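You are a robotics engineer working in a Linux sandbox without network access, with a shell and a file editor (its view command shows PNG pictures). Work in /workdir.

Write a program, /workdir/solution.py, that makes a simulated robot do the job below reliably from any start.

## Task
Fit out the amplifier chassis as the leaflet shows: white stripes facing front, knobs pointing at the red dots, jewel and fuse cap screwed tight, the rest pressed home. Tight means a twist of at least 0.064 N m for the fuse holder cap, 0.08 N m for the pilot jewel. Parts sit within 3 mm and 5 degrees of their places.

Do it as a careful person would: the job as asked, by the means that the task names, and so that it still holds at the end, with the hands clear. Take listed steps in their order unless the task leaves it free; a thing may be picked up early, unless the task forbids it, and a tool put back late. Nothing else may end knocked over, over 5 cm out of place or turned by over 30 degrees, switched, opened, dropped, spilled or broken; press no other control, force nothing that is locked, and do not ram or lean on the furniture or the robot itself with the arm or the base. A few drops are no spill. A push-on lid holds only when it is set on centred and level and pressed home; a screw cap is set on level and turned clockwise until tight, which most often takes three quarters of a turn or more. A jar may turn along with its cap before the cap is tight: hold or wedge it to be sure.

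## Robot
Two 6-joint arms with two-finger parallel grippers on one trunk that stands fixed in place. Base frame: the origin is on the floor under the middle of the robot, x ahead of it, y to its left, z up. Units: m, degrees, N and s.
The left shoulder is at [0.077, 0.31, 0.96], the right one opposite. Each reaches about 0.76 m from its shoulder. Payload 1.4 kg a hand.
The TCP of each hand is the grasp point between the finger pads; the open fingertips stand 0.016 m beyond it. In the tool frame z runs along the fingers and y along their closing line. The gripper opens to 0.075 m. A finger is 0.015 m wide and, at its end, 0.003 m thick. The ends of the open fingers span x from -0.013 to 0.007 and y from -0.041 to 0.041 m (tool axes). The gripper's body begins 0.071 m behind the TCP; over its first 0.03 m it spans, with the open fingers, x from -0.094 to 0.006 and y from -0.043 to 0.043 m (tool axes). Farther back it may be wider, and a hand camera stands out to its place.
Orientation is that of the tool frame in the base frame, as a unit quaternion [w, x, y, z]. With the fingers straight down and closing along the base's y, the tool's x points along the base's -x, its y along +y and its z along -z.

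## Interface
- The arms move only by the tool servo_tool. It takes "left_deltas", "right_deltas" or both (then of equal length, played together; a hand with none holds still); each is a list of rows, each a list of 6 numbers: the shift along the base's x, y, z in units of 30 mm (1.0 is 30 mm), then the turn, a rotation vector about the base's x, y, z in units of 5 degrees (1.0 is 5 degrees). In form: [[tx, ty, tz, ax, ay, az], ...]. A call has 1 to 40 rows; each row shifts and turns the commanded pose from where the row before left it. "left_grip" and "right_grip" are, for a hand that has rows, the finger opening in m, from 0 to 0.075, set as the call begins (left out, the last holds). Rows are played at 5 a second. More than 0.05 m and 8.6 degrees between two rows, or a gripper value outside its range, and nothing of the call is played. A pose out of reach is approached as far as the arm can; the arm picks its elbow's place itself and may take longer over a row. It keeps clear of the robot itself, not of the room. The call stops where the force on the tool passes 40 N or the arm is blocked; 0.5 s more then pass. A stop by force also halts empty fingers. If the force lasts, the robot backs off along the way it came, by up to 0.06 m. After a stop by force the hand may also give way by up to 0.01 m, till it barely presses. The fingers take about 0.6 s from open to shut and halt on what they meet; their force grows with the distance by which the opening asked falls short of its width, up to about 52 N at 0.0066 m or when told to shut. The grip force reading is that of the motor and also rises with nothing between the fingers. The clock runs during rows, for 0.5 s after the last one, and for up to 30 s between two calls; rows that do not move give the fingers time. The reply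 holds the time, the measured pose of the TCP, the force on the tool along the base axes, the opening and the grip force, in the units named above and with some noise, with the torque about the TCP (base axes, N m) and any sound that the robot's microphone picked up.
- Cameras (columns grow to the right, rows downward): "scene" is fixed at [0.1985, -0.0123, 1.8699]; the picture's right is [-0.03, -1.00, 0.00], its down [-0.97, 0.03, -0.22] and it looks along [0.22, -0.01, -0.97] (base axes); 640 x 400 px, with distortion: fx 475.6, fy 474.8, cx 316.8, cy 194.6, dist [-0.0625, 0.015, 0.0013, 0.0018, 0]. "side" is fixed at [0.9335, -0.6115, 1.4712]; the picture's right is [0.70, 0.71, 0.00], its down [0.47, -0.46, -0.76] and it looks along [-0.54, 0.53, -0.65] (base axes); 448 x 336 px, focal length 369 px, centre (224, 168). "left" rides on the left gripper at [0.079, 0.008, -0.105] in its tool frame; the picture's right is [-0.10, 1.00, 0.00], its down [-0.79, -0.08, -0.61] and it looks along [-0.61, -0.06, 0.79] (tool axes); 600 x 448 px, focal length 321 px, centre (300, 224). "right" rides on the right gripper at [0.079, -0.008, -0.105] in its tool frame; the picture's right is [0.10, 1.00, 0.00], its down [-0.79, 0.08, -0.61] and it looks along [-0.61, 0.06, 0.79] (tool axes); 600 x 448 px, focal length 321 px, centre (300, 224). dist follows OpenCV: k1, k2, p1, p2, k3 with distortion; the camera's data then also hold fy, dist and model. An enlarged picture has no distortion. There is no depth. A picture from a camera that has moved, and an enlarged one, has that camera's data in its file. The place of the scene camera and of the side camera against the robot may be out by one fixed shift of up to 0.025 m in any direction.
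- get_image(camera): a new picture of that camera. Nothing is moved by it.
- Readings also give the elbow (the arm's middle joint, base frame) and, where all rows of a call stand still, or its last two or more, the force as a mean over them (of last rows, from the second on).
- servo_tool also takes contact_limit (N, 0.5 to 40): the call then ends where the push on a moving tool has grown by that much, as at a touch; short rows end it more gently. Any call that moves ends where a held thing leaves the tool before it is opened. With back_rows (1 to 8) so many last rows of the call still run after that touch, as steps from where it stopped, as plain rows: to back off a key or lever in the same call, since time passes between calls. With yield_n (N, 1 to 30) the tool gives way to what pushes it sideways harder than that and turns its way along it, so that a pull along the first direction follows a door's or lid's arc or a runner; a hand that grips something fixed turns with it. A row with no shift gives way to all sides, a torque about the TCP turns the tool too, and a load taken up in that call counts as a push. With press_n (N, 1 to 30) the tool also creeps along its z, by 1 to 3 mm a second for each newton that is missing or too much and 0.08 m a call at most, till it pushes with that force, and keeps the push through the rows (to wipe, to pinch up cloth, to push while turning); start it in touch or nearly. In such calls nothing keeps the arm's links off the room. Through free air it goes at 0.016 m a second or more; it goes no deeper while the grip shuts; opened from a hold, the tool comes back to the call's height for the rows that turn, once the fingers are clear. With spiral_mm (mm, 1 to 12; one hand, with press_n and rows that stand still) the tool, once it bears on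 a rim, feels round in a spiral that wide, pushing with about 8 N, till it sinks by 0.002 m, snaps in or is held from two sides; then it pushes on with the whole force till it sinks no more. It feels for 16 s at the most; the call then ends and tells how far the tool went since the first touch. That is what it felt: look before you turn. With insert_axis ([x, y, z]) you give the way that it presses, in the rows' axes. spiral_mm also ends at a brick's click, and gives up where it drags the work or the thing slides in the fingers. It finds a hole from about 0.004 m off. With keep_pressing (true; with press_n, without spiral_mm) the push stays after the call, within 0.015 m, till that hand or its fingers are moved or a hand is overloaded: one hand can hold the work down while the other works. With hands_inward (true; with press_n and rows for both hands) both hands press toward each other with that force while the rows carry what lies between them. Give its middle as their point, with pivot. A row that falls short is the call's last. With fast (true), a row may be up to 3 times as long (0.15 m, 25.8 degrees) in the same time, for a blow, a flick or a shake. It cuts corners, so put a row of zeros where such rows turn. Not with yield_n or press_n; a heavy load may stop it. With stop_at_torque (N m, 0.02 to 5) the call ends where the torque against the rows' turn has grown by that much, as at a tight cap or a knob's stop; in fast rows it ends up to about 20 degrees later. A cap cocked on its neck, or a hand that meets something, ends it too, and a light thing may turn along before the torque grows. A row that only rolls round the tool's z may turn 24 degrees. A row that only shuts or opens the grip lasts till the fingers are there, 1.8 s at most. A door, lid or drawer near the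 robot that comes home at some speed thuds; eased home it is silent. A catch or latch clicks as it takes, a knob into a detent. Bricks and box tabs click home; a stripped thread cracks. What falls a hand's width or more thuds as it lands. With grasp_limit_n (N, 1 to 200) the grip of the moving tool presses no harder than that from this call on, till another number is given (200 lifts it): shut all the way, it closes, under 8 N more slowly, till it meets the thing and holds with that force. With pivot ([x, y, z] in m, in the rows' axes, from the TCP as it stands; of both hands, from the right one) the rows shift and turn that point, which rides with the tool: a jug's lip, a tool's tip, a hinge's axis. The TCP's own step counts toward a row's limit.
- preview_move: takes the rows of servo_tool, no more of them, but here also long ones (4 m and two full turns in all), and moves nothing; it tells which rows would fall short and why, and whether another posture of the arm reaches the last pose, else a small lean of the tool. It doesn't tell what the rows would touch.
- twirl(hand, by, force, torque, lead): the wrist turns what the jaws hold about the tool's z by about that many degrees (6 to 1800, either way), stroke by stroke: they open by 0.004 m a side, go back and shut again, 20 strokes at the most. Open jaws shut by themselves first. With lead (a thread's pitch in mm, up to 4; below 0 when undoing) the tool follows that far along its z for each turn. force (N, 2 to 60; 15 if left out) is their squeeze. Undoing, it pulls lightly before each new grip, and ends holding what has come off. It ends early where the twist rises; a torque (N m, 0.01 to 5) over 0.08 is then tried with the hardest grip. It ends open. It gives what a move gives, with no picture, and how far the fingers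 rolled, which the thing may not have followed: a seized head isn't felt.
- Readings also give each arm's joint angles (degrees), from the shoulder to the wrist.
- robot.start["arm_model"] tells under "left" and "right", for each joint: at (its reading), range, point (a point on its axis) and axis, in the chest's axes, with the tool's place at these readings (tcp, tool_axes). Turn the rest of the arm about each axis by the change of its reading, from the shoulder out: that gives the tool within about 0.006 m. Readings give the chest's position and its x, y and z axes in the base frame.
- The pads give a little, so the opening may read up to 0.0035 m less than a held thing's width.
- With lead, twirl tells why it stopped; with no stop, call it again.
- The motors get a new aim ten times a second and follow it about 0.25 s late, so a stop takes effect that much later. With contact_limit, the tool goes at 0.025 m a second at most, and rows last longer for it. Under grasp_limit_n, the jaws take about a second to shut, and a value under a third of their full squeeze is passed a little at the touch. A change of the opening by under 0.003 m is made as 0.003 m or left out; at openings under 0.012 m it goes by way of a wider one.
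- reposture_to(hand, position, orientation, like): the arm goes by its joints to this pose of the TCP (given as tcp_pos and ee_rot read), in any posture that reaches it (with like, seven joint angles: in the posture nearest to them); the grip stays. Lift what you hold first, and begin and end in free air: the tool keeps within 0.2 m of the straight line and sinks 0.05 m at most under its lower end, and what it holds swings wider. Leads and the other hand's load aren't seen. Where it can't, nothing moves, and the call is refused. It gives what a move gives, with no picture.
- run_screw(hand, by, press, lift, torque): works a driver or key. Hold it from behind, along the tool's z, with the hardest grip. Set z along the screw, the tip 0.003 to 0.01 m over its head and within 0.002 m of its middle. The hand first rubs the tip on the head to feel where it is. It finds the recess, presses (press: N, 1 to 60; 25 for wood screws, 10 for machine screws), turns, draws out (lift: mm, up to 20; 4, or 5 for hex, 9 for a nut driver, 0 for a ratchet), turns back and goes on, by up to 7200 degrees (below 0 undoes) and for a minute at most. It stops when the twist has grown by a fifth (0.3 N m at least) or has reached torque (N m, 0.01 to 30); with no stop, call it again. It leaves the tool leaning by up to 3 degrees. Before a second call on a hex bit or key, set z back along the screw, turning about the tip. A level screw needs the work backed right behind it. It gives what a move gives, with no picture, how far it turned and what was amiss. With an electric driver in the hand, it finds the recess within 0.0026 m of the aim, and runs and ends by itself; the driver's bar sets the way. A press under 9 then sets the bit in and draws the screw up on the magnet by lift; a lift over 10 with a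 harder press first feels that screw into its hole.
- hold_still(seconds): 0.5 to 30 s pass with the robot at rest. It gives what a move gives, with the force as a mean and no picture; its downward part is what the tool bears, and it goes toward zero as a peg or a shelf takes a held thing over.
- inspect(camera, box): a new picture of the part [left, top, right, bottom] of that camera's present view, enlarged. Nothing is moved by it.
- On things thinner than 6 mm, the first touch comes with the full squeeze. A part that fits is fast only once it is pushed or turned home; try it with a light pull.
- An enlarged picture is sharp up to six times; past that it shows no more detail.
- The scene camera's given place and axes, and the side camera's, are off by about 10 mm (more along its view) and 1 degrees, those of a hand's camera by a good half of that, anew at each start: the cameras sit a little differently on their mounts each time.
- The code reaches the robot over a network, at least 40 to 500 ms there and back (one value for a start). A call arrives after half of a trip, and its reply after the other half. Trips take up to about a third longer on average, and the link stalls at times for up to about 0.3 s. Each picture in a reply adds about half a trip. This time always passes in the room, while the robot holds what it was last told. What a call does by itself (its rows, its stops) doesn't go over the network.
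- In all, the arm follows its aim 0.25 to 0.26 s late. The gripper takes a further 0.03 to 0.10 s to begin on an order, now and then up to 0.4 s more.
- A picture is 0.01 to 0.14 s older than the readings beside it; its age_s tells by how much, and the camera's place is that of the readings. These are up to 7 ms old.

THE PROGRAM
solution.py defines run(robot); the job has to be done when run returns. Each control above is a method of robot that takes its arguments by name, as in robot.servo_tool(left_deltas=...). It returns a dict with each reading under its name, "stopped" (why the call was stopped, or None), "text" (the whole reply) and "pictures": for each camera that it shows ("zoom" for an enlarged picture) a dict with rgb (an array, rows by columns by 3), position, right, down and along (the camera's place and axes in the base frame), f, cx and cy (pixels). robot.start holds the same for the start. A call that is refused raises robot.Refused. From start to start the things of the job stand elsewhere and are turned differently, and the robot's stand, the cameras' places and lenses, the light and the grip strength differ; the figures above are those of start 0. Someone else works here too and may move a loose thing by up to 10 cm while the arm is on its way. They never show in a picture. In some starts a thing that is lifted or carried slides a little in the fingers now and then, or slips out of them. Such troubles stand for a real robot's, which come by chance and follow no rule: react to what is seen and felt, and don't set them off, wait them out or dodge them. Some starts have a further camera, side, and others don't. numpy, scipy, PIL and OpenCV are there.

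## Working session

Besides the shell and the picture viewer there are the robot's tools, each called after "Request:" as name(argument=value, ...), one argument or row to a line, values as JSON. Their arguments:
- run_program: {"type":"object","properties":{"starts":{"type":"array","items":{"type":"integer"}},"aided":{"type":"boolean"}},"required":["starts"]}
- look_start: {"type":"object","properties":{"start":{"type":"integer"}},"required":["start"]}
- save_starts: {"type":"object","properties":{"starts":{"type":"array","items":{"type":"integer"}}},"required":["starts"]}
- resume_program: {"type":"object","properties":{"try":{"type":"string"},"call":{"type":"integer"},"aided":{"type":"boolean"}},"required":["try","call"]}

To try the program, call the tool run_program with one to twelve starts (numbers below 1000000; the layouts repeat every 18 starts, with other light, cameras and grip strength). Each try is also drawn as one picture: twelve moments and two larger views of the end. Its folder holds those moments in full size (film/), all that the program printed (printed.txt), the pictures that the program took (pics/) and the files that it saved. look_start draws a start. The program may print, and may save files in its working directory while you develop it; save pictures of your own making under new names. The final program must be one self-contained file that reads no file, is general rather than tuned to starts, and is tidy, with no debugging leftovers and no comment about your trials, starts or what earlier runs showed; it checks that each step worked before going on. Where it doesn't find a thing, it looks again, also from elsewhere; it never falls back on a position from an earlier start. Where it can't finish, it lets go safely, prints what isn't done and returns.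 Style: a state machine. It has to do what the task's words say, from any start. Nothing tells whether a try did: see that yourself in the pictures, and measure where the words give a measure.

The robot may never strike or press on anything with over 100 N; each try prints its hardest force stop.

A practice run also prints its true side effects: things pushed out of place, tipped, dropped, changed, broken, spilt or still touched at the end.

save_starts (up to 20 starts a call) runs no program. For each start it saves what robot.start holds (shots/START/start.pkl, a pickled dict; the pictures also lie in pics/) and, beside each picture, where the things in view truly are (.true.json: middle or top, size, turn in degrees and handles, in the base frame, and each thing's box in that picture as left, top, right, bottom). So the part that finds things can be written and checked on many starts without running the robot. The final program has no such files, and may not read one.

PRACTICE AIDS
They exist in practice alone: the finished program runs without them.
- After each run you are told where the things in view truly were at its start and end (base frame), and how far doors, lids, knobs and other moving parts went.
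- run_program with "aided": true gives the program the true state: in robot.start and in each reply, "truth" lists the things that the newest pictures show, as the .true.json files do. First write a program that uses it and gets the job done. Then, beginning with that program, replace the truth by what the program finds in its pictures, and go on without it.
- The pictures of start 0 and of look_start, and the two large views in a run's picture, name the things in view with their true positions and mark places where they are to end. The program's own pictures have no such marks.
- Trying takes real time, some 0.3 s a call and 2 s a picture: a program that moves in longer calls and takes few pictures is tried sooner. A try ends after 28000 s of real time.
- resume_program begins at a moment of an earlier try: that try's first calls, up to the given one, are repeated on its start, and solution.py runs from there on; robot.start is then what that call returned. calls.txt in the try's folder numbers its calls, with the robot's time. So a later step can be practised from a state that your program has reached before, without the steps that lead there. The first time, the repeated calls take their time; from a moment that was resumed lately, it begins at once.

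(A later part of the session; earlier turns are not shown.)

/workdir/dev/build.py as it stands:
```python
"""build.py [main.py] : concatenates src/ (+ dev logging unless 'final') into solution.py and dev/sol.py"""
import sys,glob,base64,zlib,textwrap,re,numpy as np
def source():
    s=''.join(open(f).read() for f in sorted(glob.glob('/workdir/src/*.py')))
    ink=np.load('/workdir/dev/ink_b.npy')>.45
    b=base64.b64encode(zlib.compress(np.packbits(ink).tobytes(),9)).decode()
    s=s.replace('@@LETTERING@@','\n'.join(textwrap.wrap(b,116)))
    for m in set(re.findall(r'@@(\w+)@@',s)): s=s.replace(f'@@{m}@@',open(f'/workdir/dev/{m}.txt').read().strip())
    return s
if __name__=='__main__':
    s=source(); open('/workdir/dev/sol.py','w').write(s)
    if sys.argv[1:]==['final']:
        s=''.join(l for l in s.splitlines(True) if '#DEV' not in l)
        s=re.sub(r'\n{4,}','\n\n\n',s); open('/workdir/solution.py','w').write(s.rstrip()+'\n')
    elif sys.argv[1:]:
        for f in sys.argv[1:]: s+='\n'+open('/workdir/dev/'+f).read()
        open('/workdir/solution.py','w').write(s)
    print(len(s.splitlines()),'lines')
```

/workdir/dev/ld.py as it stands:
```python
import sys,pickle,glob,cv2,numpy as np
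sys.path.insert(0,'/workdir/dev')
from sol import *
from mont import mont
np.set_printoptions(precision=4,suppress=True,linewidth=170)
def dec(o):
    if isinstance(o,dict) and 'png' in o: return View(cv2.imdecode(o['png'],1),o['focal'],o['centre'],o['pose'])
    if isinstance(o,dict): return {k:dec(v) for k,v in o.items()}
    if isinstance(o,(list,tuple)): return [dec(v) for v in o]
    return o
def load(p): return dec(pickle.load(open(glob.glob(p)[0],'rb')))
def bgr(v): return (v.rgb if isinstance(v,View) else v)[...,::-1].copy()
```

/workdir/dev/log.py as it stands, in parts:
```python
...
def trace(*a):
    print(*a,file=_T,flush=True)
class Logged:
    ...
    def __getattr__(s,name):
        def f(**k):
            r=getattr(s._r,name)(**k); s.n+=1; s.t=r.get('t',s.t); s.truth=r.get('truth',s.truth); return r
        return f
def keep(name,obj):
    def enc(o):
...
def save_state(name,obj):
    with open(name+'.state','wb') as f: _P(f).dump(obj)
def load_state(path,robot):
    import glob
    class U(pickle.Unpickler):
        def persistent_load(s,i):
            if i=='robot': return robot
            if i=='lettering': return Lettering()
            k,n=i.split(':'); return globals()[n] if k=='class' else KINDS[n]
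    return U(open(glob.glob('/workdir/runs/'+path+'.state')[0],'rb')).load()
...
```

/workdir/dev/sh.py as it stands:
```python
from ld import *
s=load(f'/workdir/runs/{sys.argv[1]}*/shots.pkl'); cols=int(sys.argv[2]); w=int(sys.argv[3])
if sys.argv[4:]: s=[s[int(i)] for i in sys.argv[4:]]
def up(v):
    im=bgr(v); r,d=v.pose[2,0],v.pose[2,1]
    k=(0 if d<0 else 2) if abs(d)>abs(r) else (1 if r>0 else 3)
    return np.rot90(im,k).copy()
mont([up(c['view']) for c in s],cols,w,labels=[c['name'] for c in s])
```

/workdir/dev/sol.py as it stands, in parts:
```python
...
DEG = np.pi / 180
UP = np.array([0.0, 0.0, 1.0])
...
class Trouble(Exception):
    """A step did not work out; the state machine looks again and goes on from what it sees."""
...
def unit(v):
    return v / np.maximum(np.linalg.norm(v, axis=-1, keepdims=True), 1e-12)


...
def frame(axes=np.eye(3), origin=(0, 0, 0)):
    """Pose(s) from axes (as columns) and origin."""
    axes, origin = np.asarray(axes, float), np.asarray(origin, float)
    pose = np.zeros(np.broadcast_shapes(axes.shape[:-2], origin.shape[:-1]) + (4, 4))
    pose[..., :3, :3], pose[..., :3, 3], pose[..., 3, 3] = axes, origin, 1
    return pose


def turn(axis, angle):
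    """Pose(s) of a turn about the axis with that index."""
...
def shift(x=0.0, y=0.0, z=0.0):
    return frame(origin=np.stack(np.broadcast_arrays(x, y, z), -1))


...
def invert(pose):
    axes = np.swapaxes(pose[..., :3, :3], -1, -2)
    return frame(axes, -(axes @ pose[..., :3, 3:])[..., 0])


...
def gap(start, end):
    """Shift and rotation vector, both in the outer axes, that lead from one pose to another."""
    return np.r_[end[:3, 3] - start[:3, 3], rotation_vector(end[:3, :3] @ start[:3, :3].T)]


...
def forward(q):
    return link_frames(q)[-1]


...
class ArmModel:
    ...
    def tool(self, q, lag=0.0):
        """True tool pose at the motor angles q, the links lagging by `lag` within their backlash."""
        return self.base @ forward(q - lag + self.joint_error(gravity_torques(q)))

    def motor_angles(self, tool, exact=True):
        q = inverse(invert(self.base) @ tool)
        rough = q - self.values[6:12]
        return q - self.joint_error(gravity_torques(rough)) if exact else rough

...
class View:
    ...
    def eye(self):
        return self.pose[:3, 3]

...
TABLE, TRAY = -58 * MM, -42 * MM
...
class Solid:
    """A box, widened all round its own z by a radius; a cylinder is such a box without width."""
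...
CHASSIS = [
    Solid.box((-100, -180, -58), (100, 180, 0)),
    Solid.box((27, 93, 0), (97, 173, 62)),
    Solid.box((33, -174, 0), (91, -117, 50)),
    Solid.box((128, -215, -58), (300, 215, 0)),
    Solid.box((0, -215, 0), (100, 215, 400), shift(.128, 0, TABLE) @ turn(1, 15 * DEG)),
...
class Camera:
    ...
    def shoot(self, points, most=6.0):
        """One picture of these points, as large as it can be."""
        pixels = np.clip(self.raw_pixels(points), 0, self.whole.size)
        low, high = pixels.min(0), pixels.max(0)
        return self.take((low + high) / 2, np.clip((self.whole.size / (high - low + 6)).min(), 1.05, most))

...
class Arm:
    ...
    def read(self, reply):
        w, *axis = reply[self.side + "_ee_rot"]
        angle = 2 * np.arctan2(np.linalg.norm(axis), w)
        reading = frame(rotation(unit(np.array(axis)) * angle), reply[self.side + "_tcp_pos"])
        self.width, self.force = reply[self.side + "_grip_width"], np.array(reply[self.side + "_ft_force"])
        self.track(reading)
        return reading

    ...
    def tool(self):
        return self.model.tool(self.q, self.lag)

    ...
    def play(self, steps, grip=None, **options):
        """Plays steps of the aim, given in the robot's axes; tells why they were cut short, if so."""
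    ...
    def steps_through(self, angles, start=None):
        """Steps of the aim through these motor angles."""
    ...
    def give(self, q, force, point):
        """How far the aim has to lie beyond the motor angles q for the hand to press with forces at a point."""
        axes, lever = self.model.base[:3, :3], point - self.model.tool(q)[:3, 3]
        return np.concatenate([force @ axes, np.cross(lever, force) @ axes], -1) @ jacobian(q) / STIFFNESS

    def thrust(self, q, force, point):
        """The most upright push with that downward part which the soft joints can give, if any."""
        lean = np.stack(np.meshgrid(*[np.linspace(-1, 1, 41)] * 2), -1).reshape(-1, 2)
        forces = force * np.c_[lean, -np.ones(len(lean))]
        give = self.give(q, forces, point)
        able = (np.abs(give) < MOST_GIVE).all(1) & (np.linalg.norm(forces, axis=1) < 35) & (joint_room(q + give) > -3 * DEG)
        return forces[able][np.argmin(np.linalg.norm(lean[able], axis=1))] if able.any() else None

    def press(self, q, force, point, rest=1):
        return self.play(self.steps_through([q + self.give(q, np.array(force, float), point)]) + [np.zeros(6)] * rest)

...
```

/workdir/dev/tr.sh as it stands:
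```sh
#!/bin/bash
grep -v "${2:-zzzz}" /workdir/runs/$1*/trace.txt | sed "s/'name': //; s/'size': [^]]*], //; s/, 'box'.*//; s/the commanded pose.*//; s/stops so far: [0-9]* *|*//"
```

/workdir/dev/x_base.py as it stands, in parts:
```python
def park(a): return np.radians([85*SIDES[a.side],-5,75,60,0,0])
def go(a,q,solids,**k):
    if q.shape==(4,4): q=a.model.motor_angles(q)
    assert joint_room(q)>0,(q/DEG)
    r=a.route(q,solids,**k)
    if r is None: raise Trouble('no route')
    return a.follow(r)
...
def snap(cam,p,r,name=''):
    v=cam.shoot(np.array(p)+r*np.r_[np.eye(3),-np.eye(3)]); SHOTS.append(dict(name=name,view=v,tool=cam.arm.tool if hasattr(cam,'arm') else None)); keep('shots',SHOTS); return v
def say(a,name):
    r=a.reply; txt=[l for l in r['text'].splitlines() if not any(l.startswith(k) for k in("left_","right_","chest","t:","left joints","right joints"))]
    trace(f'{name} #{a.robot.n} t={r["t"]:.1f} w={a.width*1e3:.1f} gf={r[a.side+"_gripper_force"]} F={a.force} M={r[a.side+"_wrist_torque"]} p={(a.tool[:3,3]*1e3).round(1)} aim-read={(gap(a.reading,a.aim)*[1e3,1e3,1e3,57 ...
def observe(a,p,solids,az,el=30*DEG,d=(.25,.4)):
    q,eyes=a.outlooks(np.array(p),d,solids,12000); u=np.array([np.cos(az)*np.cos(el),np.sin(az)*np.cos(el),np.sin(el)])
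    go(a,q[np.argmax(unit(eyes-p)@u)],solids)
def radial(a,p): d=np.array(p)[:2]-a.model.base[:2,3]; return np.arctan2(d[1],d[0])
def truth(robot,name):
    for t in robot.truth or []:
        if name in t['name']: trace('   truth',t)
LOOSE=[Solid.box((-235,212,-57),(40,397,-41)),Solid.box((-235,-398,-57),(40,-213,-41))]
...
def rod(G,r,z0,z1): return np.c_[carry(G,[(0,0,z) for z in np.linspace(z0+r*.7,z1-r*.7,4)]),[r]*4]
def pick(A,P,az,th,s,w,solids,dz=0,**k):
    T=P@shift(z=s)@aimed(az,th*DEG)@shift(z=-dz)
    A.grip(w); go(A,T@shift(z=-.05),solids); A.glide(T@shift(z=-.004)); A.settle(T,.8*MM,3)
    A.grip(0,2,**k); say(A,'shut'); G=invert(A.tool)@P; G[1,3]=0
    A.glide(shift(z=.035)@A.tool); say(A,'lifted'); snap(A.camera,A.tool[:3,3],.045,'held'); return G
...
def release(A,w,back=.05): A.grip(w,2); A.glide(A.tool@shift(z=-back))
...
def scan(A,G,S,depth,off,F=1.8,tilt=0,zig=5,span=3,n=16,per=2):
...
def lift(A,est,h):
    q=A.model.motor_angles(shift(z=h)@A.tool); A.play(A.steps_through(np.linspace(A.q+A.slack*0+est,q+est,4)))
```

View /workdir/dev/v/a.png

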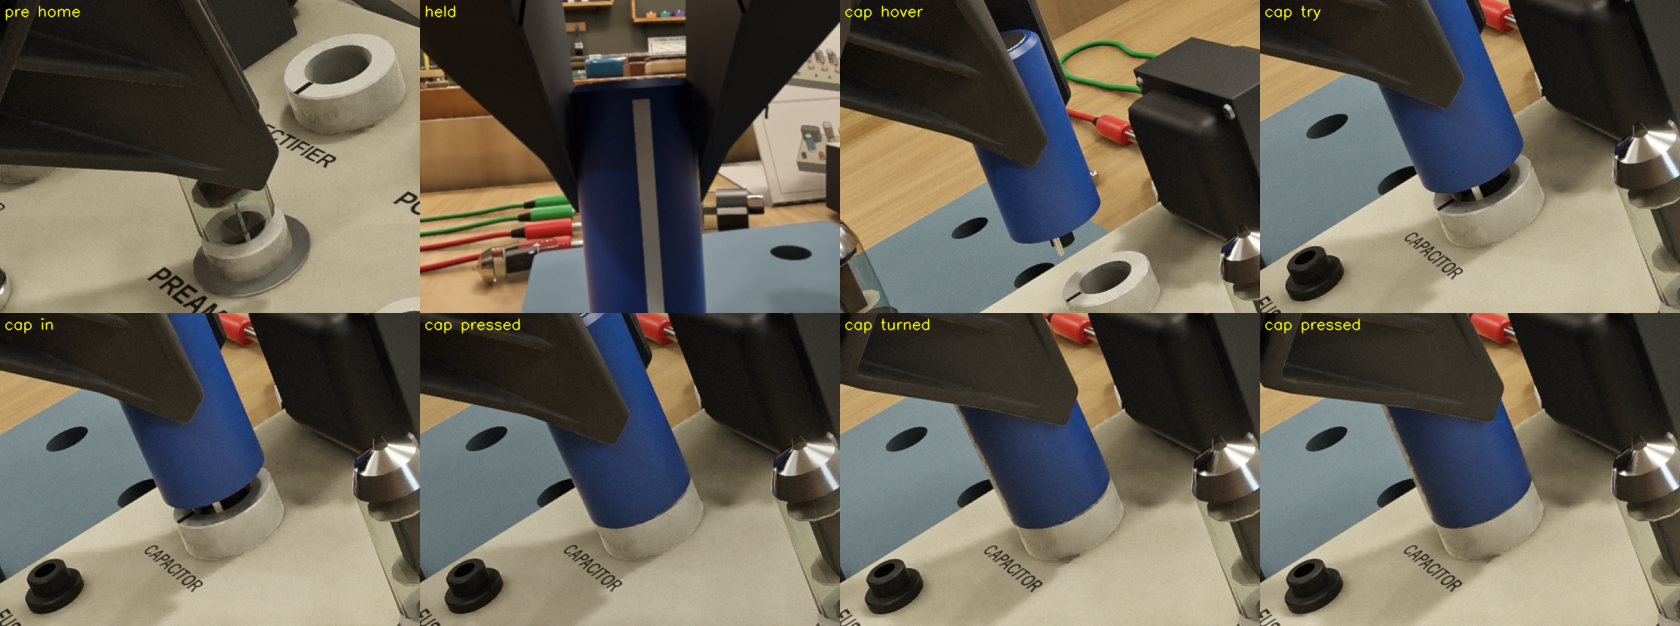

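```bash
cd /workdir/dev; python3 - <<'E'
s=open('log.py').read()
s=s.replace("s.truth=r.get('truth',s.truth); return r","s.truth=r.get('truth',s.truth)\n            if 'heard' in r['text']: trace('   >>> #',s.n,[l for l in r['text'].splitlines() if 'heard' in l])\n            return r")
open('log.py','w').write(s)
s=open('x_base.py').read()
s+='''
def insert(A,G,D,depth,**k):
    for off in ((0,0),(0,2),(0,-2),(3,0),(-3,0)):
        ok,est=scan(A,G,D,depth,off,**dict(dict(zig=7,F=1.0),**k))
        if ok: return est
        lift(A,est,depth+.008)
    raise Trouble('not in')
def ramp(A,G,point,Fs,name=''):
    q0=A.q.copy(); zs=[]
    for F in Fs:
        f=A.thrust(q0,F,point)
        if f is None: trace('too much',F); break
        st=A.press(q0,f,point); zs.append((F,round((A.tool@G)[2,3]*1e3,1)))
        if st or 'heard' in A.reply['text']: say(A,f'{name} F{F} {f}'); break
    A.press(q0,(0,0,-1),point,1); trace(name,'ramp',' '.join(f'{a}:{b}' for a,b in zs),'rest',round((A.tool@G)[2,3]*1e3,1),'lean',f)
    return q0
def pull(A,G,F=2.5):
    q0=A.q.copy(); P=A.tool@G; A.press(q0,(0,0,F),P[:3,3],2); d=((A.tool@G)[2,3]-P[2,3])*1e3
    trace('pull',F,'rise',round(d,1))
    if d<3: A.press(q0,(0,0,0),P[:3,3],1)
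    return d<3
'''
open('x_base.py','w').write(s)
E
cat > x11.py <<'E'
def run(robot):
    robot=Logged(robot); S=load_state('016_start0/hover',robot); robot.n=S['n']; A,B=S['arms']; G,D=S['G'],S['D']
    C=Solid.cylinder; st=dict(cap=C(shift(-.082,.35,TRAY),.018,0,.07),pw=C(shift(-.082,.26,TRAY),.016,0,.08))
    solids=lambda:CHASSIS+LOOSE+list(st.values())
    for F in (5,8,11,14,18,22,26):
        insert(A,G,D,.005); ramp(A,G,D[:3,3]+(0,0,.005),[F/2,F],'pre')
        if pull(A,G): break
    else: insert(A,G,D,.005)
    release(A,.04); st['pre']=C(D,.011,0,.057)
    G=pick(A,shift(-.082,.35,-.052),-5*DEG,45,.056,.055,solids()); del st['cap']
    D0=shift(-.012,.125,.002)
    go(A,shift(z=.03)@D0@invert(G),solids(),load=rod(G,.0175,0,.08))
    for yaw in (0,-35,0,25,-50,0):
        D=D0@turn(2,yaw*DEG); trace('yaw',yaw)
        est=insert(A,G,D,.0105)
        for k in range(2):
            P=A.tool@G; qs=[]
            for z in (3,-3,3,-3,0,0):
                Q=frame(D[:3,:3],P[:3,3]); q=A.model.motor_angles(Q@invert(G)); qs.append(q+est+A.give(q,-UP*(2+k*1.5)+(z*.3,z*.3,0),Q[:3,3]))
            A.play(A.steps_through(qs)); trace('  wiggle',((A.tool@G)[:3,3]*1e3).round(1))
        lift(A,est,.03)
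    insert(A,G,D0@turn(2,-10*DEG),.0105); ramp(A,G,D[:3,3]+(0,0,.01),range(3,28,2),'cap'); truth(robot,'capac'); pull(A,G,4)
    snap(B.camera,D[:3,3]+(0,0,.02),.035,'cap pressed'); truth(robot,'capac')
    release(A,.055);snap(B.camera,D[:3,3]+(0,0,.02),.035,'cap pressed'); truth(robot,'capac')
E
cd ..; python3 dev/build.py log.py x_base.py x11.py; sed -i 's/^grep -v/grep -v/' dev/tr.sh
```

```text
977 lines
```

Request:
resume_program(
  try="016_start0",
  call=121,
  aided=true,
)

```text
start 0: the program ran to its end; ended at 308 s after 101 calls; force stops 0; side effects: none; picture: runs/018_start0/film.png
truly, at the start (base frame, m): mains fuse middle [0.463, -0.195, 0.761], turned -90.0 degrees; rectifier tube middle [0.415, 0.473, 0.758], turned -171.0 degrees; power tube middle [0.681, 0.33, 0.755], turned -14.0 degrees; power tube middle [0.503, 0.31, 0.791], turned -90.0 degrees; preamp tube middle [0.413, 0.415, 0.779], turned -90.0 degrees; preamp tube middle [0.339, 0.452, 0.75], turned 62.0 degrees; preamp tube middle [0.636, 0.457, 0.75], turned 100.0 degrees; tube shield middle [0.597, -0.23, 0.77], turned -65.0 degrees; tube shield middle [0.695, -0.286, 0.754], turned 127.0 degrees; tube shield middle [0.472, -0.409, 0.754], turned 22.0 degrees; can capacitor middle [0.503, 0.4, 0.786], turned -90.0 degrees; pilot bulb middle [0.463, -0.275, 0.76], turned -90.0 degrees; fuse holder cap middle [0.388, -0.233, 0.766], turned 76.0 degrees; pilot jewel middle [0.403, -0.3, 0.772], turned -90.0 degrees; pointer knob middle [0.525, -0.195, 0.765], turned -90.0 degrees; pointer knob middle [0.525, -0.255, 0.765], turned -90.0 degrees
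truly, at the end (base frame, m): rectifier tube middle [0.415, 0.473, 0.758], turned -171.0 degrees; power tube middle [0.681, 0.33, 0.755], turned -14.0 degrees; power tube middle [0.503, 0.31, 0.791], turned -90.0 degrees; preamp tube middle [0.583, 0.07, 0.83], turned -103.0 degrees; preamp tube middle [0.339, 0.452, 0.75], turned 62.0 degrees; preamp tube middle [0.636, 0.457, 0.75], turned 100.0 degrees; tube shield middle [0.597, -0.23, 0.77], turned -65.0 degrees; tube shield middle [0.695, -0.286, 0.754], turned 127.0 degrees; tube shield middle [0.472, -0.409, 0.754], turned 22.0 degrees; can capacitor middle [0.573, 0.175, 0.839], turned -98.0 degrees; pilot bulb middle [0.463, -0.275, 0.76], turned -90.0 degrees; fuse holder cap middle [0.388, -0.233, 0.766], turned 76.0 degrees; pilot jewel middle [0.403, -0.3, 0.772], turned -90.0 degrees; pointer knob middle [0.525, -0.195, 0.765], turned -90.0 degrees; pointer knob middle [0.525, -0.255, 0.765], turned -90.0 degrees; pointer knob middle [0.525, -0.315, 0.765], turned -90.0 degrees
```

```bash
cd /workdir; dev/tr.sh 018 settle | cut -c1-220
```

```text
tilt0 zig7 per2 F1.0 off(0, 0) hover err [ 0.6 -0.8  0.9] scan [-0.1  1.5 -0.5] then [-0.2  0.8 -1.3] IN
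pre ramp 2.5:2.9 5:1.7 rest 3.1 lean [ 0.  0. -5.]
pull 2.5 rise 0.7
shut #139 t=171.1 w=33.9 gf=51.7 F=[-0.7  0.8  0.8] M=[-0.02, 0.03, 0.03] p=[-81.9 349.9   5.4] aim-read=[ 0.5 -0.7  0.2  0.   0.2 -0.2] 
lifted #140 t=172.2 w=33.9 gf=51.6 F=[ 0.   0.7 -3.2] M=[0.03, -0.04, 0.04] p=[-87.2 348.2  31.9] aim-read=[ 5.6  1.   8.4  0.5 -1.4  0. ] 
yaw 0
tilt0 zig7 per2 F1.0 off(0, 0) hover err [ 1.  -0.6 -1.1] scan [-1.2  1.1  7.3] then [-1.4  0.2  6.7] IN
  wiggle [-13.1 125.4   8.9]
  wiggle [-13.7 125.1   7.6]
yaw -35
tilt0 zig7 per2 F1.0 off(0, 0) hover err [-0.6  0.3 -0.8] scan [-2.4  0.1  7.2] then [-2.4 -0.4  6.7] IN
  wiggle [-15.  124.9   8.5]
  wiggle [-15.1 125.2   8.2]
yaw 0
tilt0 zig7 per2 F1.0 off(0, 0) hover err [0.4 0.2 0.4] scan [-2.6  1.2  7.5] then [-2.7 -0.4  6.7] IN
  wiggle [-15.2 125.    8.5]
  wiggle [-15.4 125.9   7.6]
yaw 25
tilt0 zig7 per2 F1.0 off(0, 0) hover err [-0.6  0.1  1.1] scan [-1.8  0.2  7.2] then [-2.  -0.2  7.1] IN
  wiggle [-14.4 125.4   8.8]
  wiggle [-14.6 125.2   8.1]
yaw -50
tilt0 zig7 per2 F1.0 off(0, 0) hover err [-0.4  0.7 -0.8] scan [-2.7  0.5  7.1] then [-3.   0.2  6.7] IN
  wiggle [-14.9 126.2   8.5]
  wiggle [-14.7 128.1   8.1]
yaw 0
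tilt0 zig7 per2 F1.0 off(0, 0) hover err [ 0.5 -1.1  1. ] scan [-3.2  1.3  7.6] then [-3.2  0.4  7.1] IN
  wiggle [-15.3 125.8   8.7]
  wiggle [-15.6 125.6   8. ]
tilt0 zig7 per2 F1.0 off(0, 0) hover err [0.3 0.3 0.4] scan [-3.3  1.7  7.3] then [-3.4  0.3  6.6] IN
   >>> # 215 ['heard: snap']
cap F27 [  9.45  -2.7  -27.  ] #215 t=301.9 w=33.7 gf=51.6 F=[-6.9  1.3 22. ] M=[0.26, 0.15, 0.08] p=[-14.3 127.1  52.9] aim-read=[-79.9  17.9 -95.5   4.3  19.4  -0.2] heard: snap
cap ramp 3:8.1 5:7.4 7:5.5 9:4.2 11:3.7 13:2.7 15:2.5 17:1.7 19:0.7 21:0.4 23:-0.0 25:-0.5 27:-4.5 rest 0.6 lean [  9.45  -2.7  -27.  ]
   truth {'can capacitor', 'centre': [0.573, 0.175, 0.839], 'yaw': -98.0, 'tilt': 0, 'foot_top_z': [0.799, 0.879]}
pull 4 rise 0.5
   truth {'can capacitor', 'centre': [0.573, 0.175, 0.839], 'yaw': -98.0, 'tilt': 1, 'foot_top_z': [0.799, 0.879]}
   truth {'can capacitor', 'centre': [0.573, 0.175, 0.839], 'yaw': -98.0, 'tilt': 1, 'foot_top_z': [0.799, 0.879]}
```

```bash
cd /workdir/dev; cat >> x_base.py <<'E'
def sink(A,G,D,est,F=1.5):
    zs=[]
    for i in range(8):
        P=A.tool@G; qs=[]; w=np.cross(UP,unit(A.tool[:3,2]*[1,1,0]))
        for k,z in enumerate((.4,-.4,0)):
            Q=frame(D[:3,:3],P[:3,3]-UP*.001*(k+1)); q=A.model.motor_angles(Q@invert(G)); qs.append(q+est+A.give(q,-UP*F+w*z,Q[:3,3]))
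        A.play(A.steps_through(qs)); zs.append(round((A.tool@G)[2,3]*1e3,1))
        if P[2,3]-(A.tool@G)[2,3]<.0005: break
    trace('sink',*zs)
def tz(B,p,name):
    B.camera.shoot(np.array(p)+.03*np.r_[np.eye(3),-np.eye(3)])
    t=[t for t in B.robot.truth if name in t['name'] and np.hypot(t['centre'][0]-.585-p[0],t['centre'][1]-.05-p[1])<.03]
    return t and (round(t[0]['foot_top_z'][0]*1e3-798),t[0]['yaw'],t[0]['tilt'])
def ramp2(A,B,G,point,Fs,name):
    q0=A.q.copy(); zs=[]
    for F in Fs:
        f=A.thrust(q0,F,point)
        if f is None: trace('too much',F); break
        st=A.press(q0,f,point); txt=A.reply['text']; zs.append(f'{F}:{(A.tool@G)[2,3]*1e3:.1f}/{tz(B,point,name)}'.replace(' ',''))
        if st or 'heard' in txt: say(A,f'{name} F{F} {f}'); break
    A.press(q0,(0,0,-1),point,1); trace(name,'ramp',*zs,'rest',round((A.tool@G)[2,3]*1e3,1),tz(B,point,name),'lean',f)
E
cat > x12.py <<'E'
def run(robot):
    robot=Logged(robot); S=load_state('007_start0/cal',robot); robot.n=S['n']; A,B=S['arms']
    C=Solid.cylinder; st=dict(cap=C(shift(-.082,.35,TRAY),.018,0,.07),pre=C(shift(-.172,.365,TRAY),.011,0,.052),pw=C(shift(-.082,.26,TRAY),.016,0,.08))
    solids=lambda:CHASSIS+LOOSE+list(st.values())
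    observe(B,(.02,0,.02),solids(),-120*DEG)
    G=pick(A,shift(-.172,.365,-.047),-10*DEG,48,.036,.037,solids()); del st['pre']; D=shift(-.002,-.043,.004)@turn(2,-20*DEG)
    go(A,shift(z=.03)@D@invert(G),solids(),load=rod(G,.0105,0,.057))
    est=insert(A,G,D,.005); sink(A,G,D,est)
    if not pull(A,G,2.5): est=insert(A,G,D,.005); sink(A,G,D,est)
    ramp2(A,B,G,D[:3,3]+(0,0,.005),(3,6),'preamp')
    for F in (2.5,4,6,8):
        if not pull(A,G,F): 
            est=insert(A,G,D,.005); sink(A,G,D,est); ramp2(A,B,G,D[:3,3]+(0,0,.005),(6,12,18,24),'preamp')
            for F in (2.5,4,6,8):
                if not pull(A,G,F): insert(A,G,D,.005); break
            break
    release(A,.04); st['pre']=C(D,.011,0,.057)
    G=pick(A,shift(-.082,.26,-.052),-10*DEG,50,.055,.048,solids()); del st['pw']; D=shift(.06,.05,.002)
    go(A,shift(z=.03)@D@invert(G),solids(),load=rod(G,.016,0,.089))
    est=insert(A,G,D@turn(2,-25*DEG),.0105); sink(A,G,D@turn(2,-25*DEG),est); lift(A,est,.02)
    est=insert(A,G,D,.0105); sink(A,G,D,est); ramp2(A,B,G,D[:3,3]+(0,0,.01),range(4,28,2),'power')
    if pull(A,G,3): pass
    else: insert(A,G,D,.0105)
    release(A,.048); st['pw']=C(D,.016,0,.089); go(A,park(A),solids())
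    A,B=B,A
    observe(B,(-.06,.08,.02),solids(),130*DEG)
    for name,src,dst,depth,az,az2,th,s,dz,w,L in (('bulb',(-.122,-.325,-.051),(-.062,.075,.001),.009,10,45,40,.020,.010,.028,.026),
             ('fuse',(-.122,-.245,-.053),(-.068,.15,0),.010,15,47,50,.026,.008,.022,.032),
             ('knob',(-.066,-.245,-.042),(-.062,-.012,.004),.0095,0,0,40,.013,.011,.03,.018)):
        try:
            G=pick(A,shift(*src)@turn(2,az*DEG),0,th,s,w,solids(),dz); D=shift(*dst)@turn(2,az2*DEG)
            go(A,shift(z=.03)@D@invert(G),solids(),load=rod(G,.006,0,L)); snap(B.camera,D[:3,3]+(0,0,.025),.03,'hover')
            est=insert(A,G,D,depth); sink(A,G,D,est); snap(B.camera,D[:3,3]+(0,0,.015),.03,'in')
            ramp2(A,B,G,D[:3,3]+(0,0,.01),range(3,28,2),name); snap(B.camera,D[:3,3]+(0,0,.015),.03,'pressed')
            if not pull(A,G,3): sink(A,G,D,insert(A,G,D,depth))
        except Trouble as e: trace('trouble',e)
        release(A,w); snap(B.camera,D[:3,3]+(0,0,.015),.03,'left')
    S.update(n=robot.n); save_state('end',S)
E
cd ..; python3 dev/build.py log.py x_base.py x12.py
```

```text
1012 lines
```

Request:
resume_program(
  try="007_start0",
  call=111,
  aided=true,
)

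```text
start 0: the program ran to its end; ended at 485 s after 313 calls; force stops 0; side effects: none; picture: runs/019_start0/film.png
truly, at the start (base frame, m): mains fuse middle [0.463, -0.195, 0.761], turned -90.0 degrees; rectifier tube middle [0.415, 0.473, 0.758], turned -171.0 degrees; power tube middle [0.681, 0.33, 0.755], turned -14.0 degrees; power tube middle [0.503, 0.31, 0.791], turned -90.0 degrees; preamp tube middle [0.413, 0.415, 0.779], turned -90.0 degrees; preamp tube middle [0.339, 0.452, 0.75], turned 62.0 degrees; preamp tube middle [0.636, 0.457, 0.75], turned 100.0 degrees; tube shield middle [0.597, -0.23, 0.77], turned -65.0 degrees; tube shield middle [0.695, -0.286, 0.754], turned 127.0 degrees; tube shield middle [0.472, -0.409, 0.754], turned 22.0 degrees; can capacitor middle [0.503, 0.4, 0.786], turned -90.0 degrees; pilot bulb middle [0.463, -0.275, 0.76], turned -90.0 degrees; fuse holder cap middle [0.388, -0.233, 0.766], turned 76.0 degrees; pilot jewel middle [0.403, -0.3, 0.772], turned -90.0 degrees; pointer knob middle [0.525, -0.195, 0.765], turned -90.0 degrees; pointer knob middle [0.525, -0.255, 0.765], turned -90.0 degrees
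truly, at the end (base frame, m): mains fuse middle [0.517, 0.2, 0.802], turned -26.0 degrees; rectifier tube middle [0.415, 0.473, 0.758], turned -171.0 degrees; power tube middle [0.681, 0.33, 0.755], turned -14.0 degrees; power tube middle [0.645, 0.099, 0.843], turned -89.0 degrees; preamp tube middle [0.583, 0.007, 0.83], turned -108.0 degrees; preamp tube middle [0.339, 0.452, 0.75], turned 62.0 degrees; preamp tube middle [0.636, 0.457, 0.75], turned 100.0 degrees; tube shield middle [0.596, -0.23, 0.77], turned -65.0 degrees; tube shield middle [0.695, -0.286, 0.754], turned 127.0 degrees; tube shield middle [0.472, -0.409, 0.754], turned 22.0 degrees; can capacitor middle [0.503, 0.4, 0.786], turned -90.0 degrees; pilot bulb middle [0.523, 0.125, 0.812], turned -58.0 degrees; fuse holder cap middle [0.388, -0.233, 0.766], turned 77.0 degrees; pilot jewel middle [0.403, -0.3, 0.772], turned -90.0 degrees; pointer knob middle [0.535, 0.015, 0.806], turned 153.0 degrees; pointer knob middle [0.525, -0.255, 0.765], turned -90.0 degrees
```

```bash
cd /workdir; dev/tr.sh 019 'settle\|lifted' | cut -c1-420; cd dev; python3 sh.py 019 5 340
```

```text
shut #119 t=141.5 w=19.6 gf=51.7 F=[-0.4  0.6  1.6] M=[0.01, 0.0, -0.01] p=[-171.8  364.5  -11.1] aim-read=[-0.7 -0.6 -0.6 -0.2  0.3 -0. ] 
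tilt0 zig7 per2 F1.0 off(0, 0) hover err [ 0.4 -0.6 -0.1] scan [-1.2  0.5 -0.5] then [-0.3 -1.  -1.3] IN
sink 2.0 2.3
pull 2.5 rise 1.9
preamp ramp 3:2.3/(3,-108.0,1) 6:1.3/(3,-108.0,1) rest 3.1 (3, -108.0, 1) lean [ 0.  0. -6.]
pull 2.5 rise 1.3
pull 4 rise 5.0
tilt0 zig7 per2 F1.0 off(0, 0) hover err [1.1 0.5 0.6] scan [-1.1 -0.2 -0.9] then [-0.3  0.3 -1.2] IN
sink 2.4
preamp ramp 6:1.1/(3,-109.0,0) 12:-0.3/(3,-109.0,0) 18:-1.5/(3,-109.0,1) 24:-3.1/(3,-109.0,1) rest 2.7 (3, -109.0, 1) lean [  9.6  -3.6 -24. ]
pull 2.5 rise 1.7
pull 4 rise 18.5
tilt0 zig7 per2 F1.0 off(0, 0) hover err [0.7 0.5 0.8] scan [-0.4  1.  -1.2] then [-0.1 -0.5 -1.5] IN
shut #175 t=208.9 w=27.4 gf=52.2 F=[-0.4  0.   0.8] M=[0.01, 0.04, -0.03] p=[-82.1 260.1   3.3] aim-read=[ 1.8 -0.4 -0.1 -0.   0.3  0. ] 
tilt0 zig7 per2 F1.0 off(0, 0) hover err [ 0.5  0.1 -0. ] scan [-1.   0.2  3.2] then [ 0.3  0.2 -1.3] IN
sink -0.2 0.0
tilt0 zig7 per2 F1.0 off(0, 0) hover err [-0.4 -0.5 -1.1] scan [-1.   0.6  5.3] then [-1.1  0.  -1.3] IN
sink 0.1 0.1
power ramp 4:-0.7/(1,-89.0,0) 6:-1.4/(1,-89.0,0) 8:-2.0/(1,-89.0,0) 10:-2.5/(1,-89.0,0) 12:-3.0/(1,-89.0,0) 14:-3.3/(1,-89.0,0) 16:-3.7/(1,-89.0,0) 18:-3.9/(1,-89.0,0) 20:-4.6/(1,-89.0,0) 22:-5.0/(1,-89.0,0) 24:-4.7/(1,-89.0,0) 26:-4.0/(1,-89.0,0) rest 0.5 (1, -89.0, 1) lean [ 19.5  -7.8 -26. ]
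pull 3 rise 4.9
tilt0 zig7 per2 F1.0 off(0, 0) hover err [-0.1  0.3 -1.1] scan [-0.4 -0.2  3.4] then [ 0.7 -0.6 -1.4] IN
shut #237 t=289.3 w=10.8 gf=52.6 F=[-0.8 -0.2 -0.4] M=[0.01, -0.01, 0.02] p=[-128.1 -326.1  -23.1] aim-read=[-0.1  0.6  0.7 -0.1 -0.1 -0.3] 
tilt0 zig7 per2 F1.0 off(0, 0) hover err [-1.9  0.8 -5.3] scan [-0.2 -0.4  3.1] then [ 1.  -0.3  0.5] IN
sink 0.7 1.0
   >>> # 269 ['heard: snap']
bulb F21 [  5.25   5.25 -21.  ] #270 t=317.5 w=10.7 gf=52.1 F=[-2.4 -4.4 20.2] M=[-0.01, 0.02, 0.04] p=[-70.   71.8  22.5] aim-read=[ -56.9  -50.3 -117.5  -12.9   14.2    0.3] heard: snap
bulb ramp 3:1.3/(2,-56.0,1) 5:-0.0/(2,-57.0,1) 7:-1.0/(2,-57.0,1) 9:-1.7/(2,-57.0,1) 11:-2.2/(2,-57.0,1) 13:-2.7/(2,-57.0,1) 15:-3.7/(2,-57.0,1) 17:-3.9/(2,-57.0,1) 19:-4.7/(2,-57.0,1) 21:-5.6/(1,-57.0,1) rest 0.3 (1, -58.0, 1) lean [  5.25   5.25 -21.  ]
pull 3 rise 1.3
shut #285 t=332.8 w=5.2 gf=52.2 F=[-0.4 -0.6  1.1] M=[-0.01, 0.02, -0.01] p=[-127.5 -245.7  -21.4] aim-read=[-1.9  1.2  0.2  0.   0.2 -0.1] 
tilt0 zig7 per2 F1.0 off(0, 0) hover err [-1.9  1.4 -3.9] scan [-0.1 -1.4  8.7] then [ 0.4 -1.4  4.9] IN
sink 2.4 0.2 -2.3 -3.9 -5.2 -5.3
too much 25
fuse ramp 3:-6.7/(-5,-59.0,1) 5:-7.7/(-6,-59.0,1) 7:-9.5/(-6,-59.0,1) 9:-9.4/(-6,-59.0,1) 11:-10.5/(-6,-58.0,1) 13:-10.9/(-6,-58.0,1) 15:-11.4/(-6,-58.0,1) 17:-12.1/(-6,-58.0,1) 19:-12.8/(-6,-58.0,1) 21:-13.3/(-6,-58.0,1) 23:-12.2/(-6,-58.0,2) rest -4.8 (-4, -58.0, 1) lean None
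pull 3 rise 6.2
tilt0 zig7 per2 F1.0 off(0, 0) hover err [-0.8  1.1 -3.9] scan [ 0.8 -0.6  5.5] then [ 0.6 -0.7  0.8] IN
sink -1.1 -2.4 -2.4
shut #346 t=394.9 w=11.0 gf=51.9 F=[-0.5  0.2  0.3] M=[0.04, -0.05, 0.0] p=[ -73.  -245.   -20.4] aim-read=[ 0.7  0.3  0.6 -0.2  0.3  0.1] 
tilt0 zig7 per2 F1.0 off(0, 0) hover err [-0.3  0.2 -1.1] scan [ 1.5 -1.   3.9] then [ 2.7 -2.5  4.1] IN
sink 8.3
too much 27
knob ramp 3:7.8/(9,-88.0,0) 5:7.3/(9,-88.0,0) 7:6.4/(9,-88.0,0) 9:5.6/(9,-88.0,1) 11:4.8/(9,-88.0,1) 13:4.1/(9,-88.0,0) 15:3.5/(9,-88.0,1) 17:1.3/(4,-90.0,9) 19:0.8/(3,-90.0,11) 21:0.1/(3,-90.0,11) 23:-0.5/(3,-90.0,11) 25:0.2/(3,-90.0,11) rest 6.6 (4, -90.0, 10) lean None
pull 3 rise 16.1
tilt0 zig7 per2 F1.0 off(0, 0) hover err [-0.8 -0.2 -2.8] scan [-3.   1.1  8.9] then [-3.1  1.1  8.9] --
tilt0 zig7 per2 F1.0 off(0, 2) hover err [0.3 0.4 1.2] scan [-0.6  2.   8.6] then [-0.1  1.6  8.7] --
tilt0 zig7 per2 F1.0 off(0, -2) hover err [ 1.3 -0.5  0.3] scan [ 0.5 -2.4  7.9] then [ 0.5 -3.1  8. ] --
tilt0 zig7 per2 F1.0 off(3, 0) hover err [0.6 0.6 0. ] scan [3.6 0.8 7.7] then [3.7 0.6 7.7] --
tilt0 zig7 per2 F1.0 off(-3, 0) hover err [-0.5  0.2  0.1] scan [-2.1  1.   8.3] then [-2.  -0.7  8.2] --
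trouble not in
```

View /workdir/dev/v/a.png

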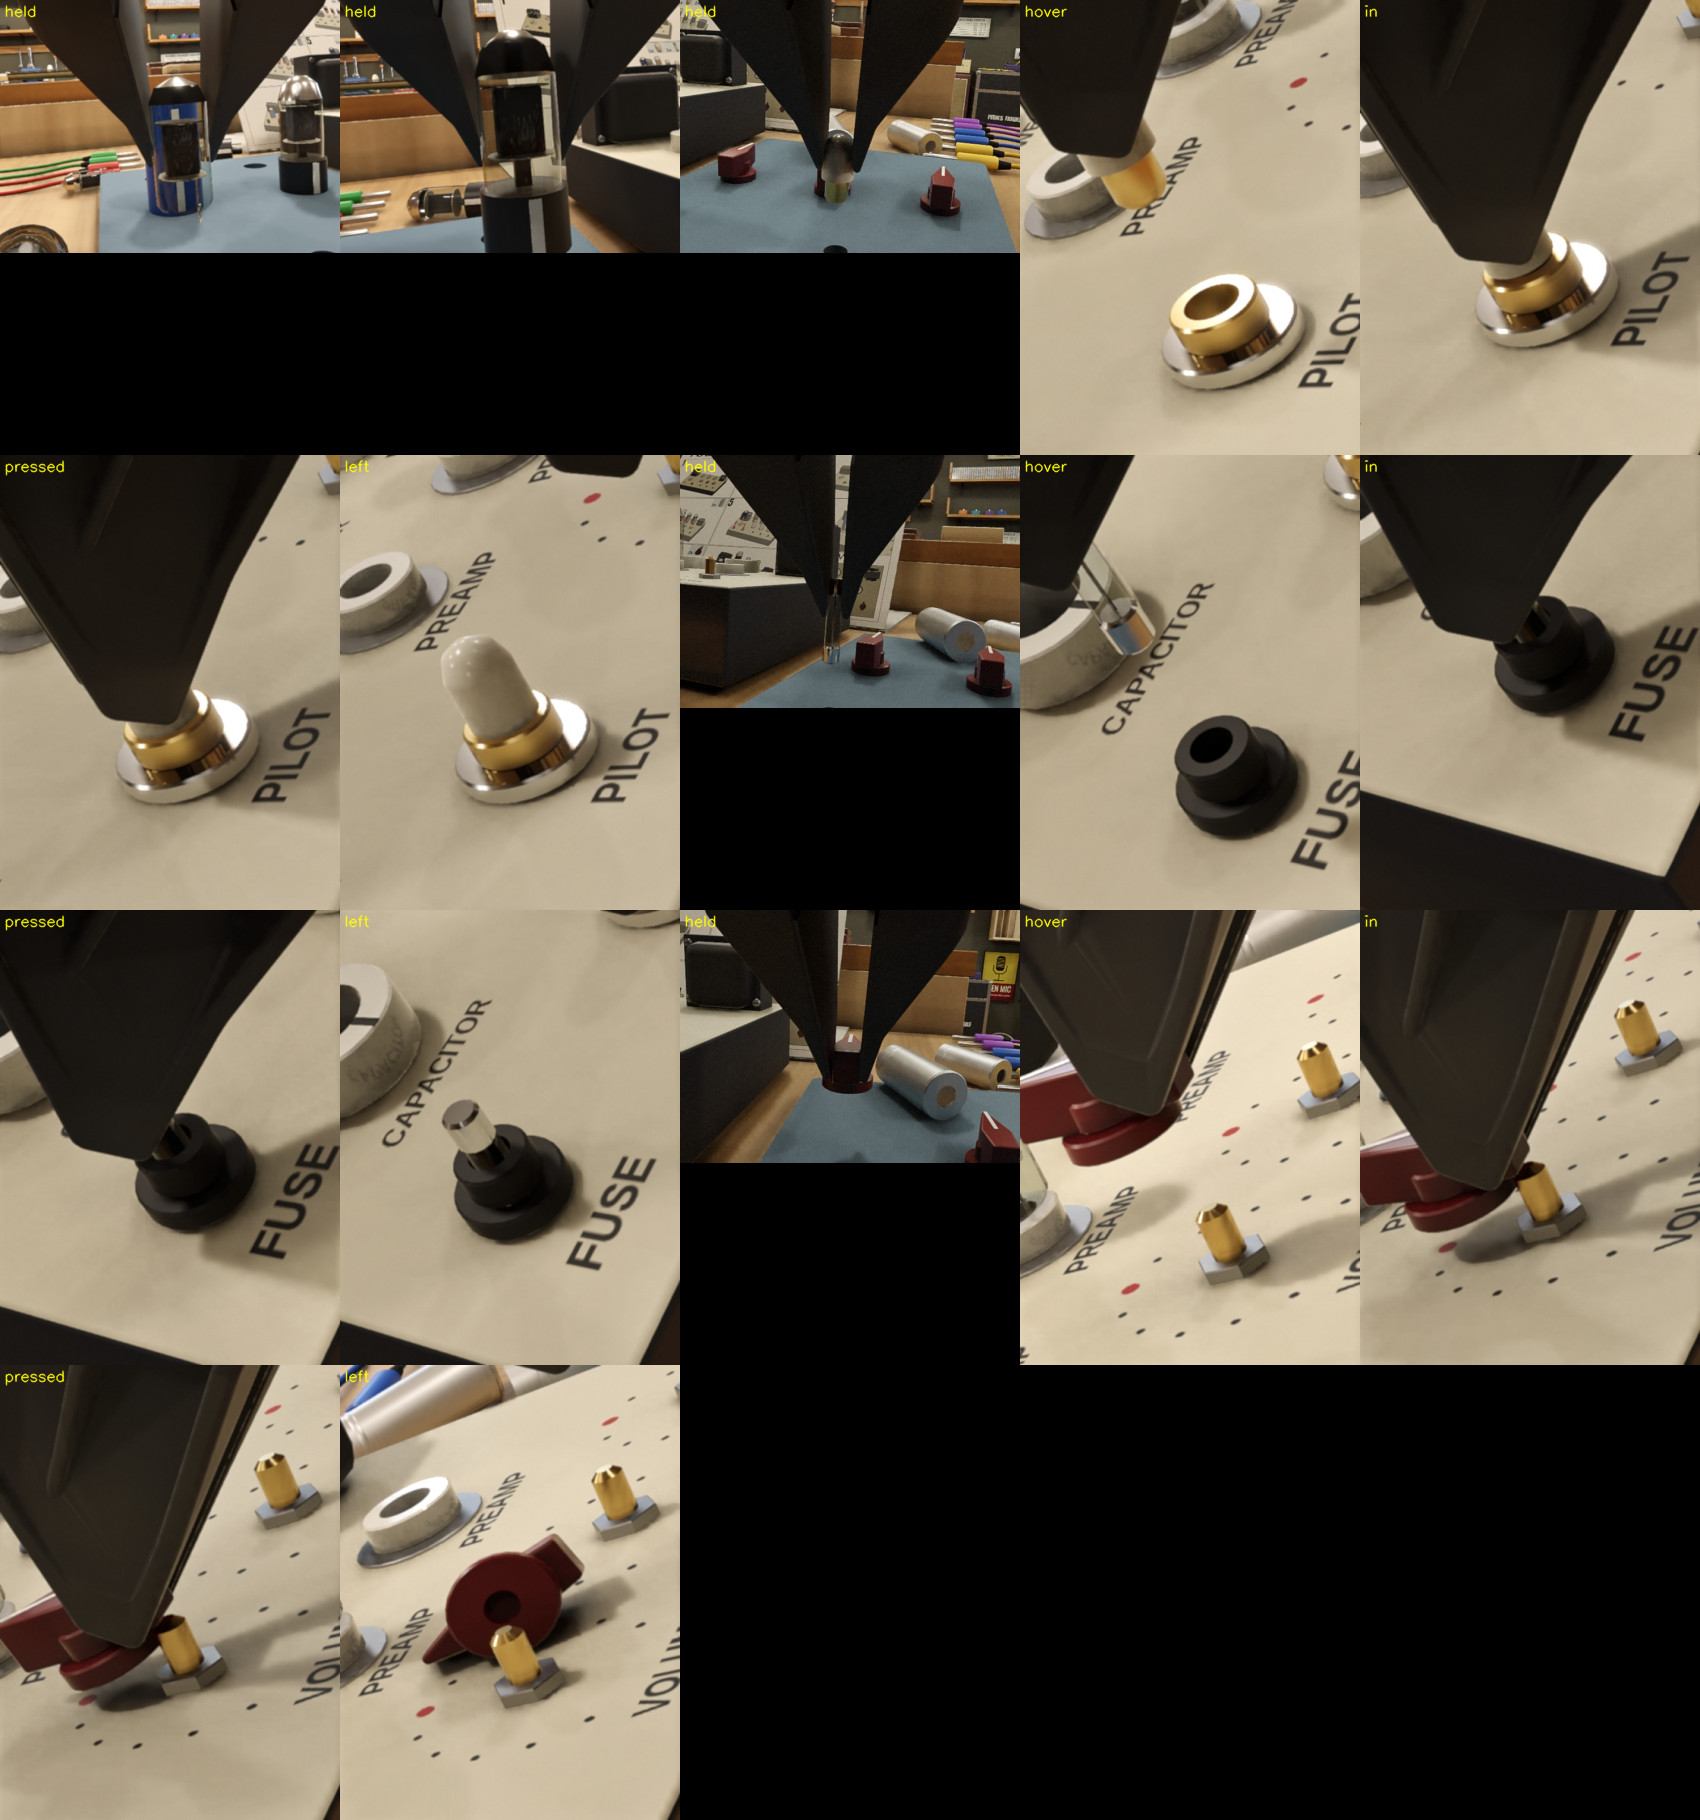

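```bash
cd /workdir/dev; cat >> x_base.py <<'E'
def shove(A,q0,f,point,pre=.4,hold=1,name=''):
    f=np.array(f,float); g=A.give(q0,f,point); aims=[A.aim]+[A.origin@forward(q0+g*k) for k in (pre/2,pre,pre,1,*[1]*hold,pre,.03)]
    steps=[]
    for a,b in zip(aims,aims[1:]):
        s=gap(a,b); n=int(max(np.linalg.norm(s[:3])/.145,np.linalg.norm(s[3:])/(25*DEG)))+1; steps+=[s/n]*n
    st=A.play(steps,fast=True); say(A,f'{name} shove {f.round(1)} give {(g/DEG).round(1)} rows {len(steps)} stop={st}')
    return st
E
cat > x13.py <<'E'
def run(robot):
    robot=Logged(robot); S=load_state('016_start0/hover',robot); robot.n=S['n']; A,B=S['arms']; G,D=S['G'],S['D']
    est=insert(A,G,D,.005); sink(A,G,D,est); q0=A.q.copy(); p=D[:3,3]+(0,0,.005)
    a=radial(A,p); u=np.array([np.cos(a),np.sin(a),0])
    for F,lean in ((10,0),(14,0),(18,0),(24,10),(28,20),(32,20),(36,20)):
        shove(A,q0,F*(u*np.tan(lean*DEG)-UP),p); trace(A.reply['text'].splitlines()[0][:300]); trace(tz(B,p,'preamp'),((A.tool@G)[:3,3]*1e3).round(1))
        if 'heard' in A.reply['text']: break
    trace(A.reply['text'])
    for F in (3,5):
        if not pull(A,G,F): insert(A,G,D,.005); break
    release(A,.04)
E
cd ..; python3 dev/build.py log.py x_base.py x13.py
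```

```text
992 lines
```

Request:
resume_program(
  try="016_start0",
  call=121,
  aided=true,
)

```text
start 0: the program ran to its end; ended at 174 s after 23 calls; force stops 0; side effects: none; picture: runs/020_start0/film.png
truly, at the start (base frame, m): mains fuse middle [0.463, -0.195, 0.761], turned -90.0 degrees; rectifier tube middle [0.415, 0.473, 0.758], turned -171.0 degrees; power tube middle [0.681, 0.33, 0.755], turned -14.0 degrees; power tube middle [0.503, 0.31, 0.791], turned -90.0 degrees; preamp tube middle [0.413, 0.415, 0.779], turned -90.0 degrees; preamp tube middle [0.339, 0.452, 0.75], turned 62.0 degrees; preamp tube middle [0.636, 0.457, 0.75], turned 100.0 degrees; tube shield middle [0.597, -0.23, 0.77], turned -65.0 degrees; tube shield middle [0.695, -0.286, 0.754], turned 127.0 degrees; tube shield middle [0.472, -0.409, 0.754], turned 22.0 degrees; can capacitor middle [0.503, 0.4, 0.786], turned -90.0 degrees; pilot bulb middle [0.463, -0.275, 0.76], turned -90.0 degrees; fuse holder cap middle [0.388, -0.233, 0.766], turned 76.0 degrees; pilot jewel middle [0.403, -0.3, 0.772], turned -90.0 degrees; pointer knob middle [0.525, -0.195, 0.765], turned -90.0 degrees; pointer knob middle [0.525, -0.255, 0.765], turned -90.0 degrees
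truly, at the end (base frame, m): rectifier tube middle [0.415, 0.473, 0.758], turned -171.0 degrees; power tube middle [0.681, 0.33, 0.755], turned -14.0 degrees; power tube middle [0.503, 0.31, 0.791], turned -90.0 degrees; preamp tube middle [0.583, 0.07, 0.829], turned -102.0 degrees; preamp tube middle [0.339, 0.452, 0.75], turned 62.0 degrees; preamp tube middle [0.636, 0.457, 0.75], turned 100.0 degrees; tube shield middle [0.597, -0.23, 0.77], turned -65.0 degrees; tube shield middle [0.695, -0.286, 0.754], turned 127.0 degrees; tube shield middle [0.472, -0.409, 0.754], turned 22.0 degrees; can capacitor middle [0.503, 0.4, 0.786], turned -90.0 degrees; pilot bulb middle [0.463, -0.275, 0.76], turned -90.0 degrees; fuse holder cap middle [0.388, -0.233, 0.766], turned 76.0 degrees; pilot jewel middle [0.403, -0.3, 0.772], turned -90.0 degrees; pointer knob middle [0.525, -0.195, 0.765], turned -90.0 degrees; pointer knob middle [0.525, -0.255, 0.765], turned -90.0 degrees; pointer knob middle [0.525, -0.315, 0.765], turned -90.0 degrees
```

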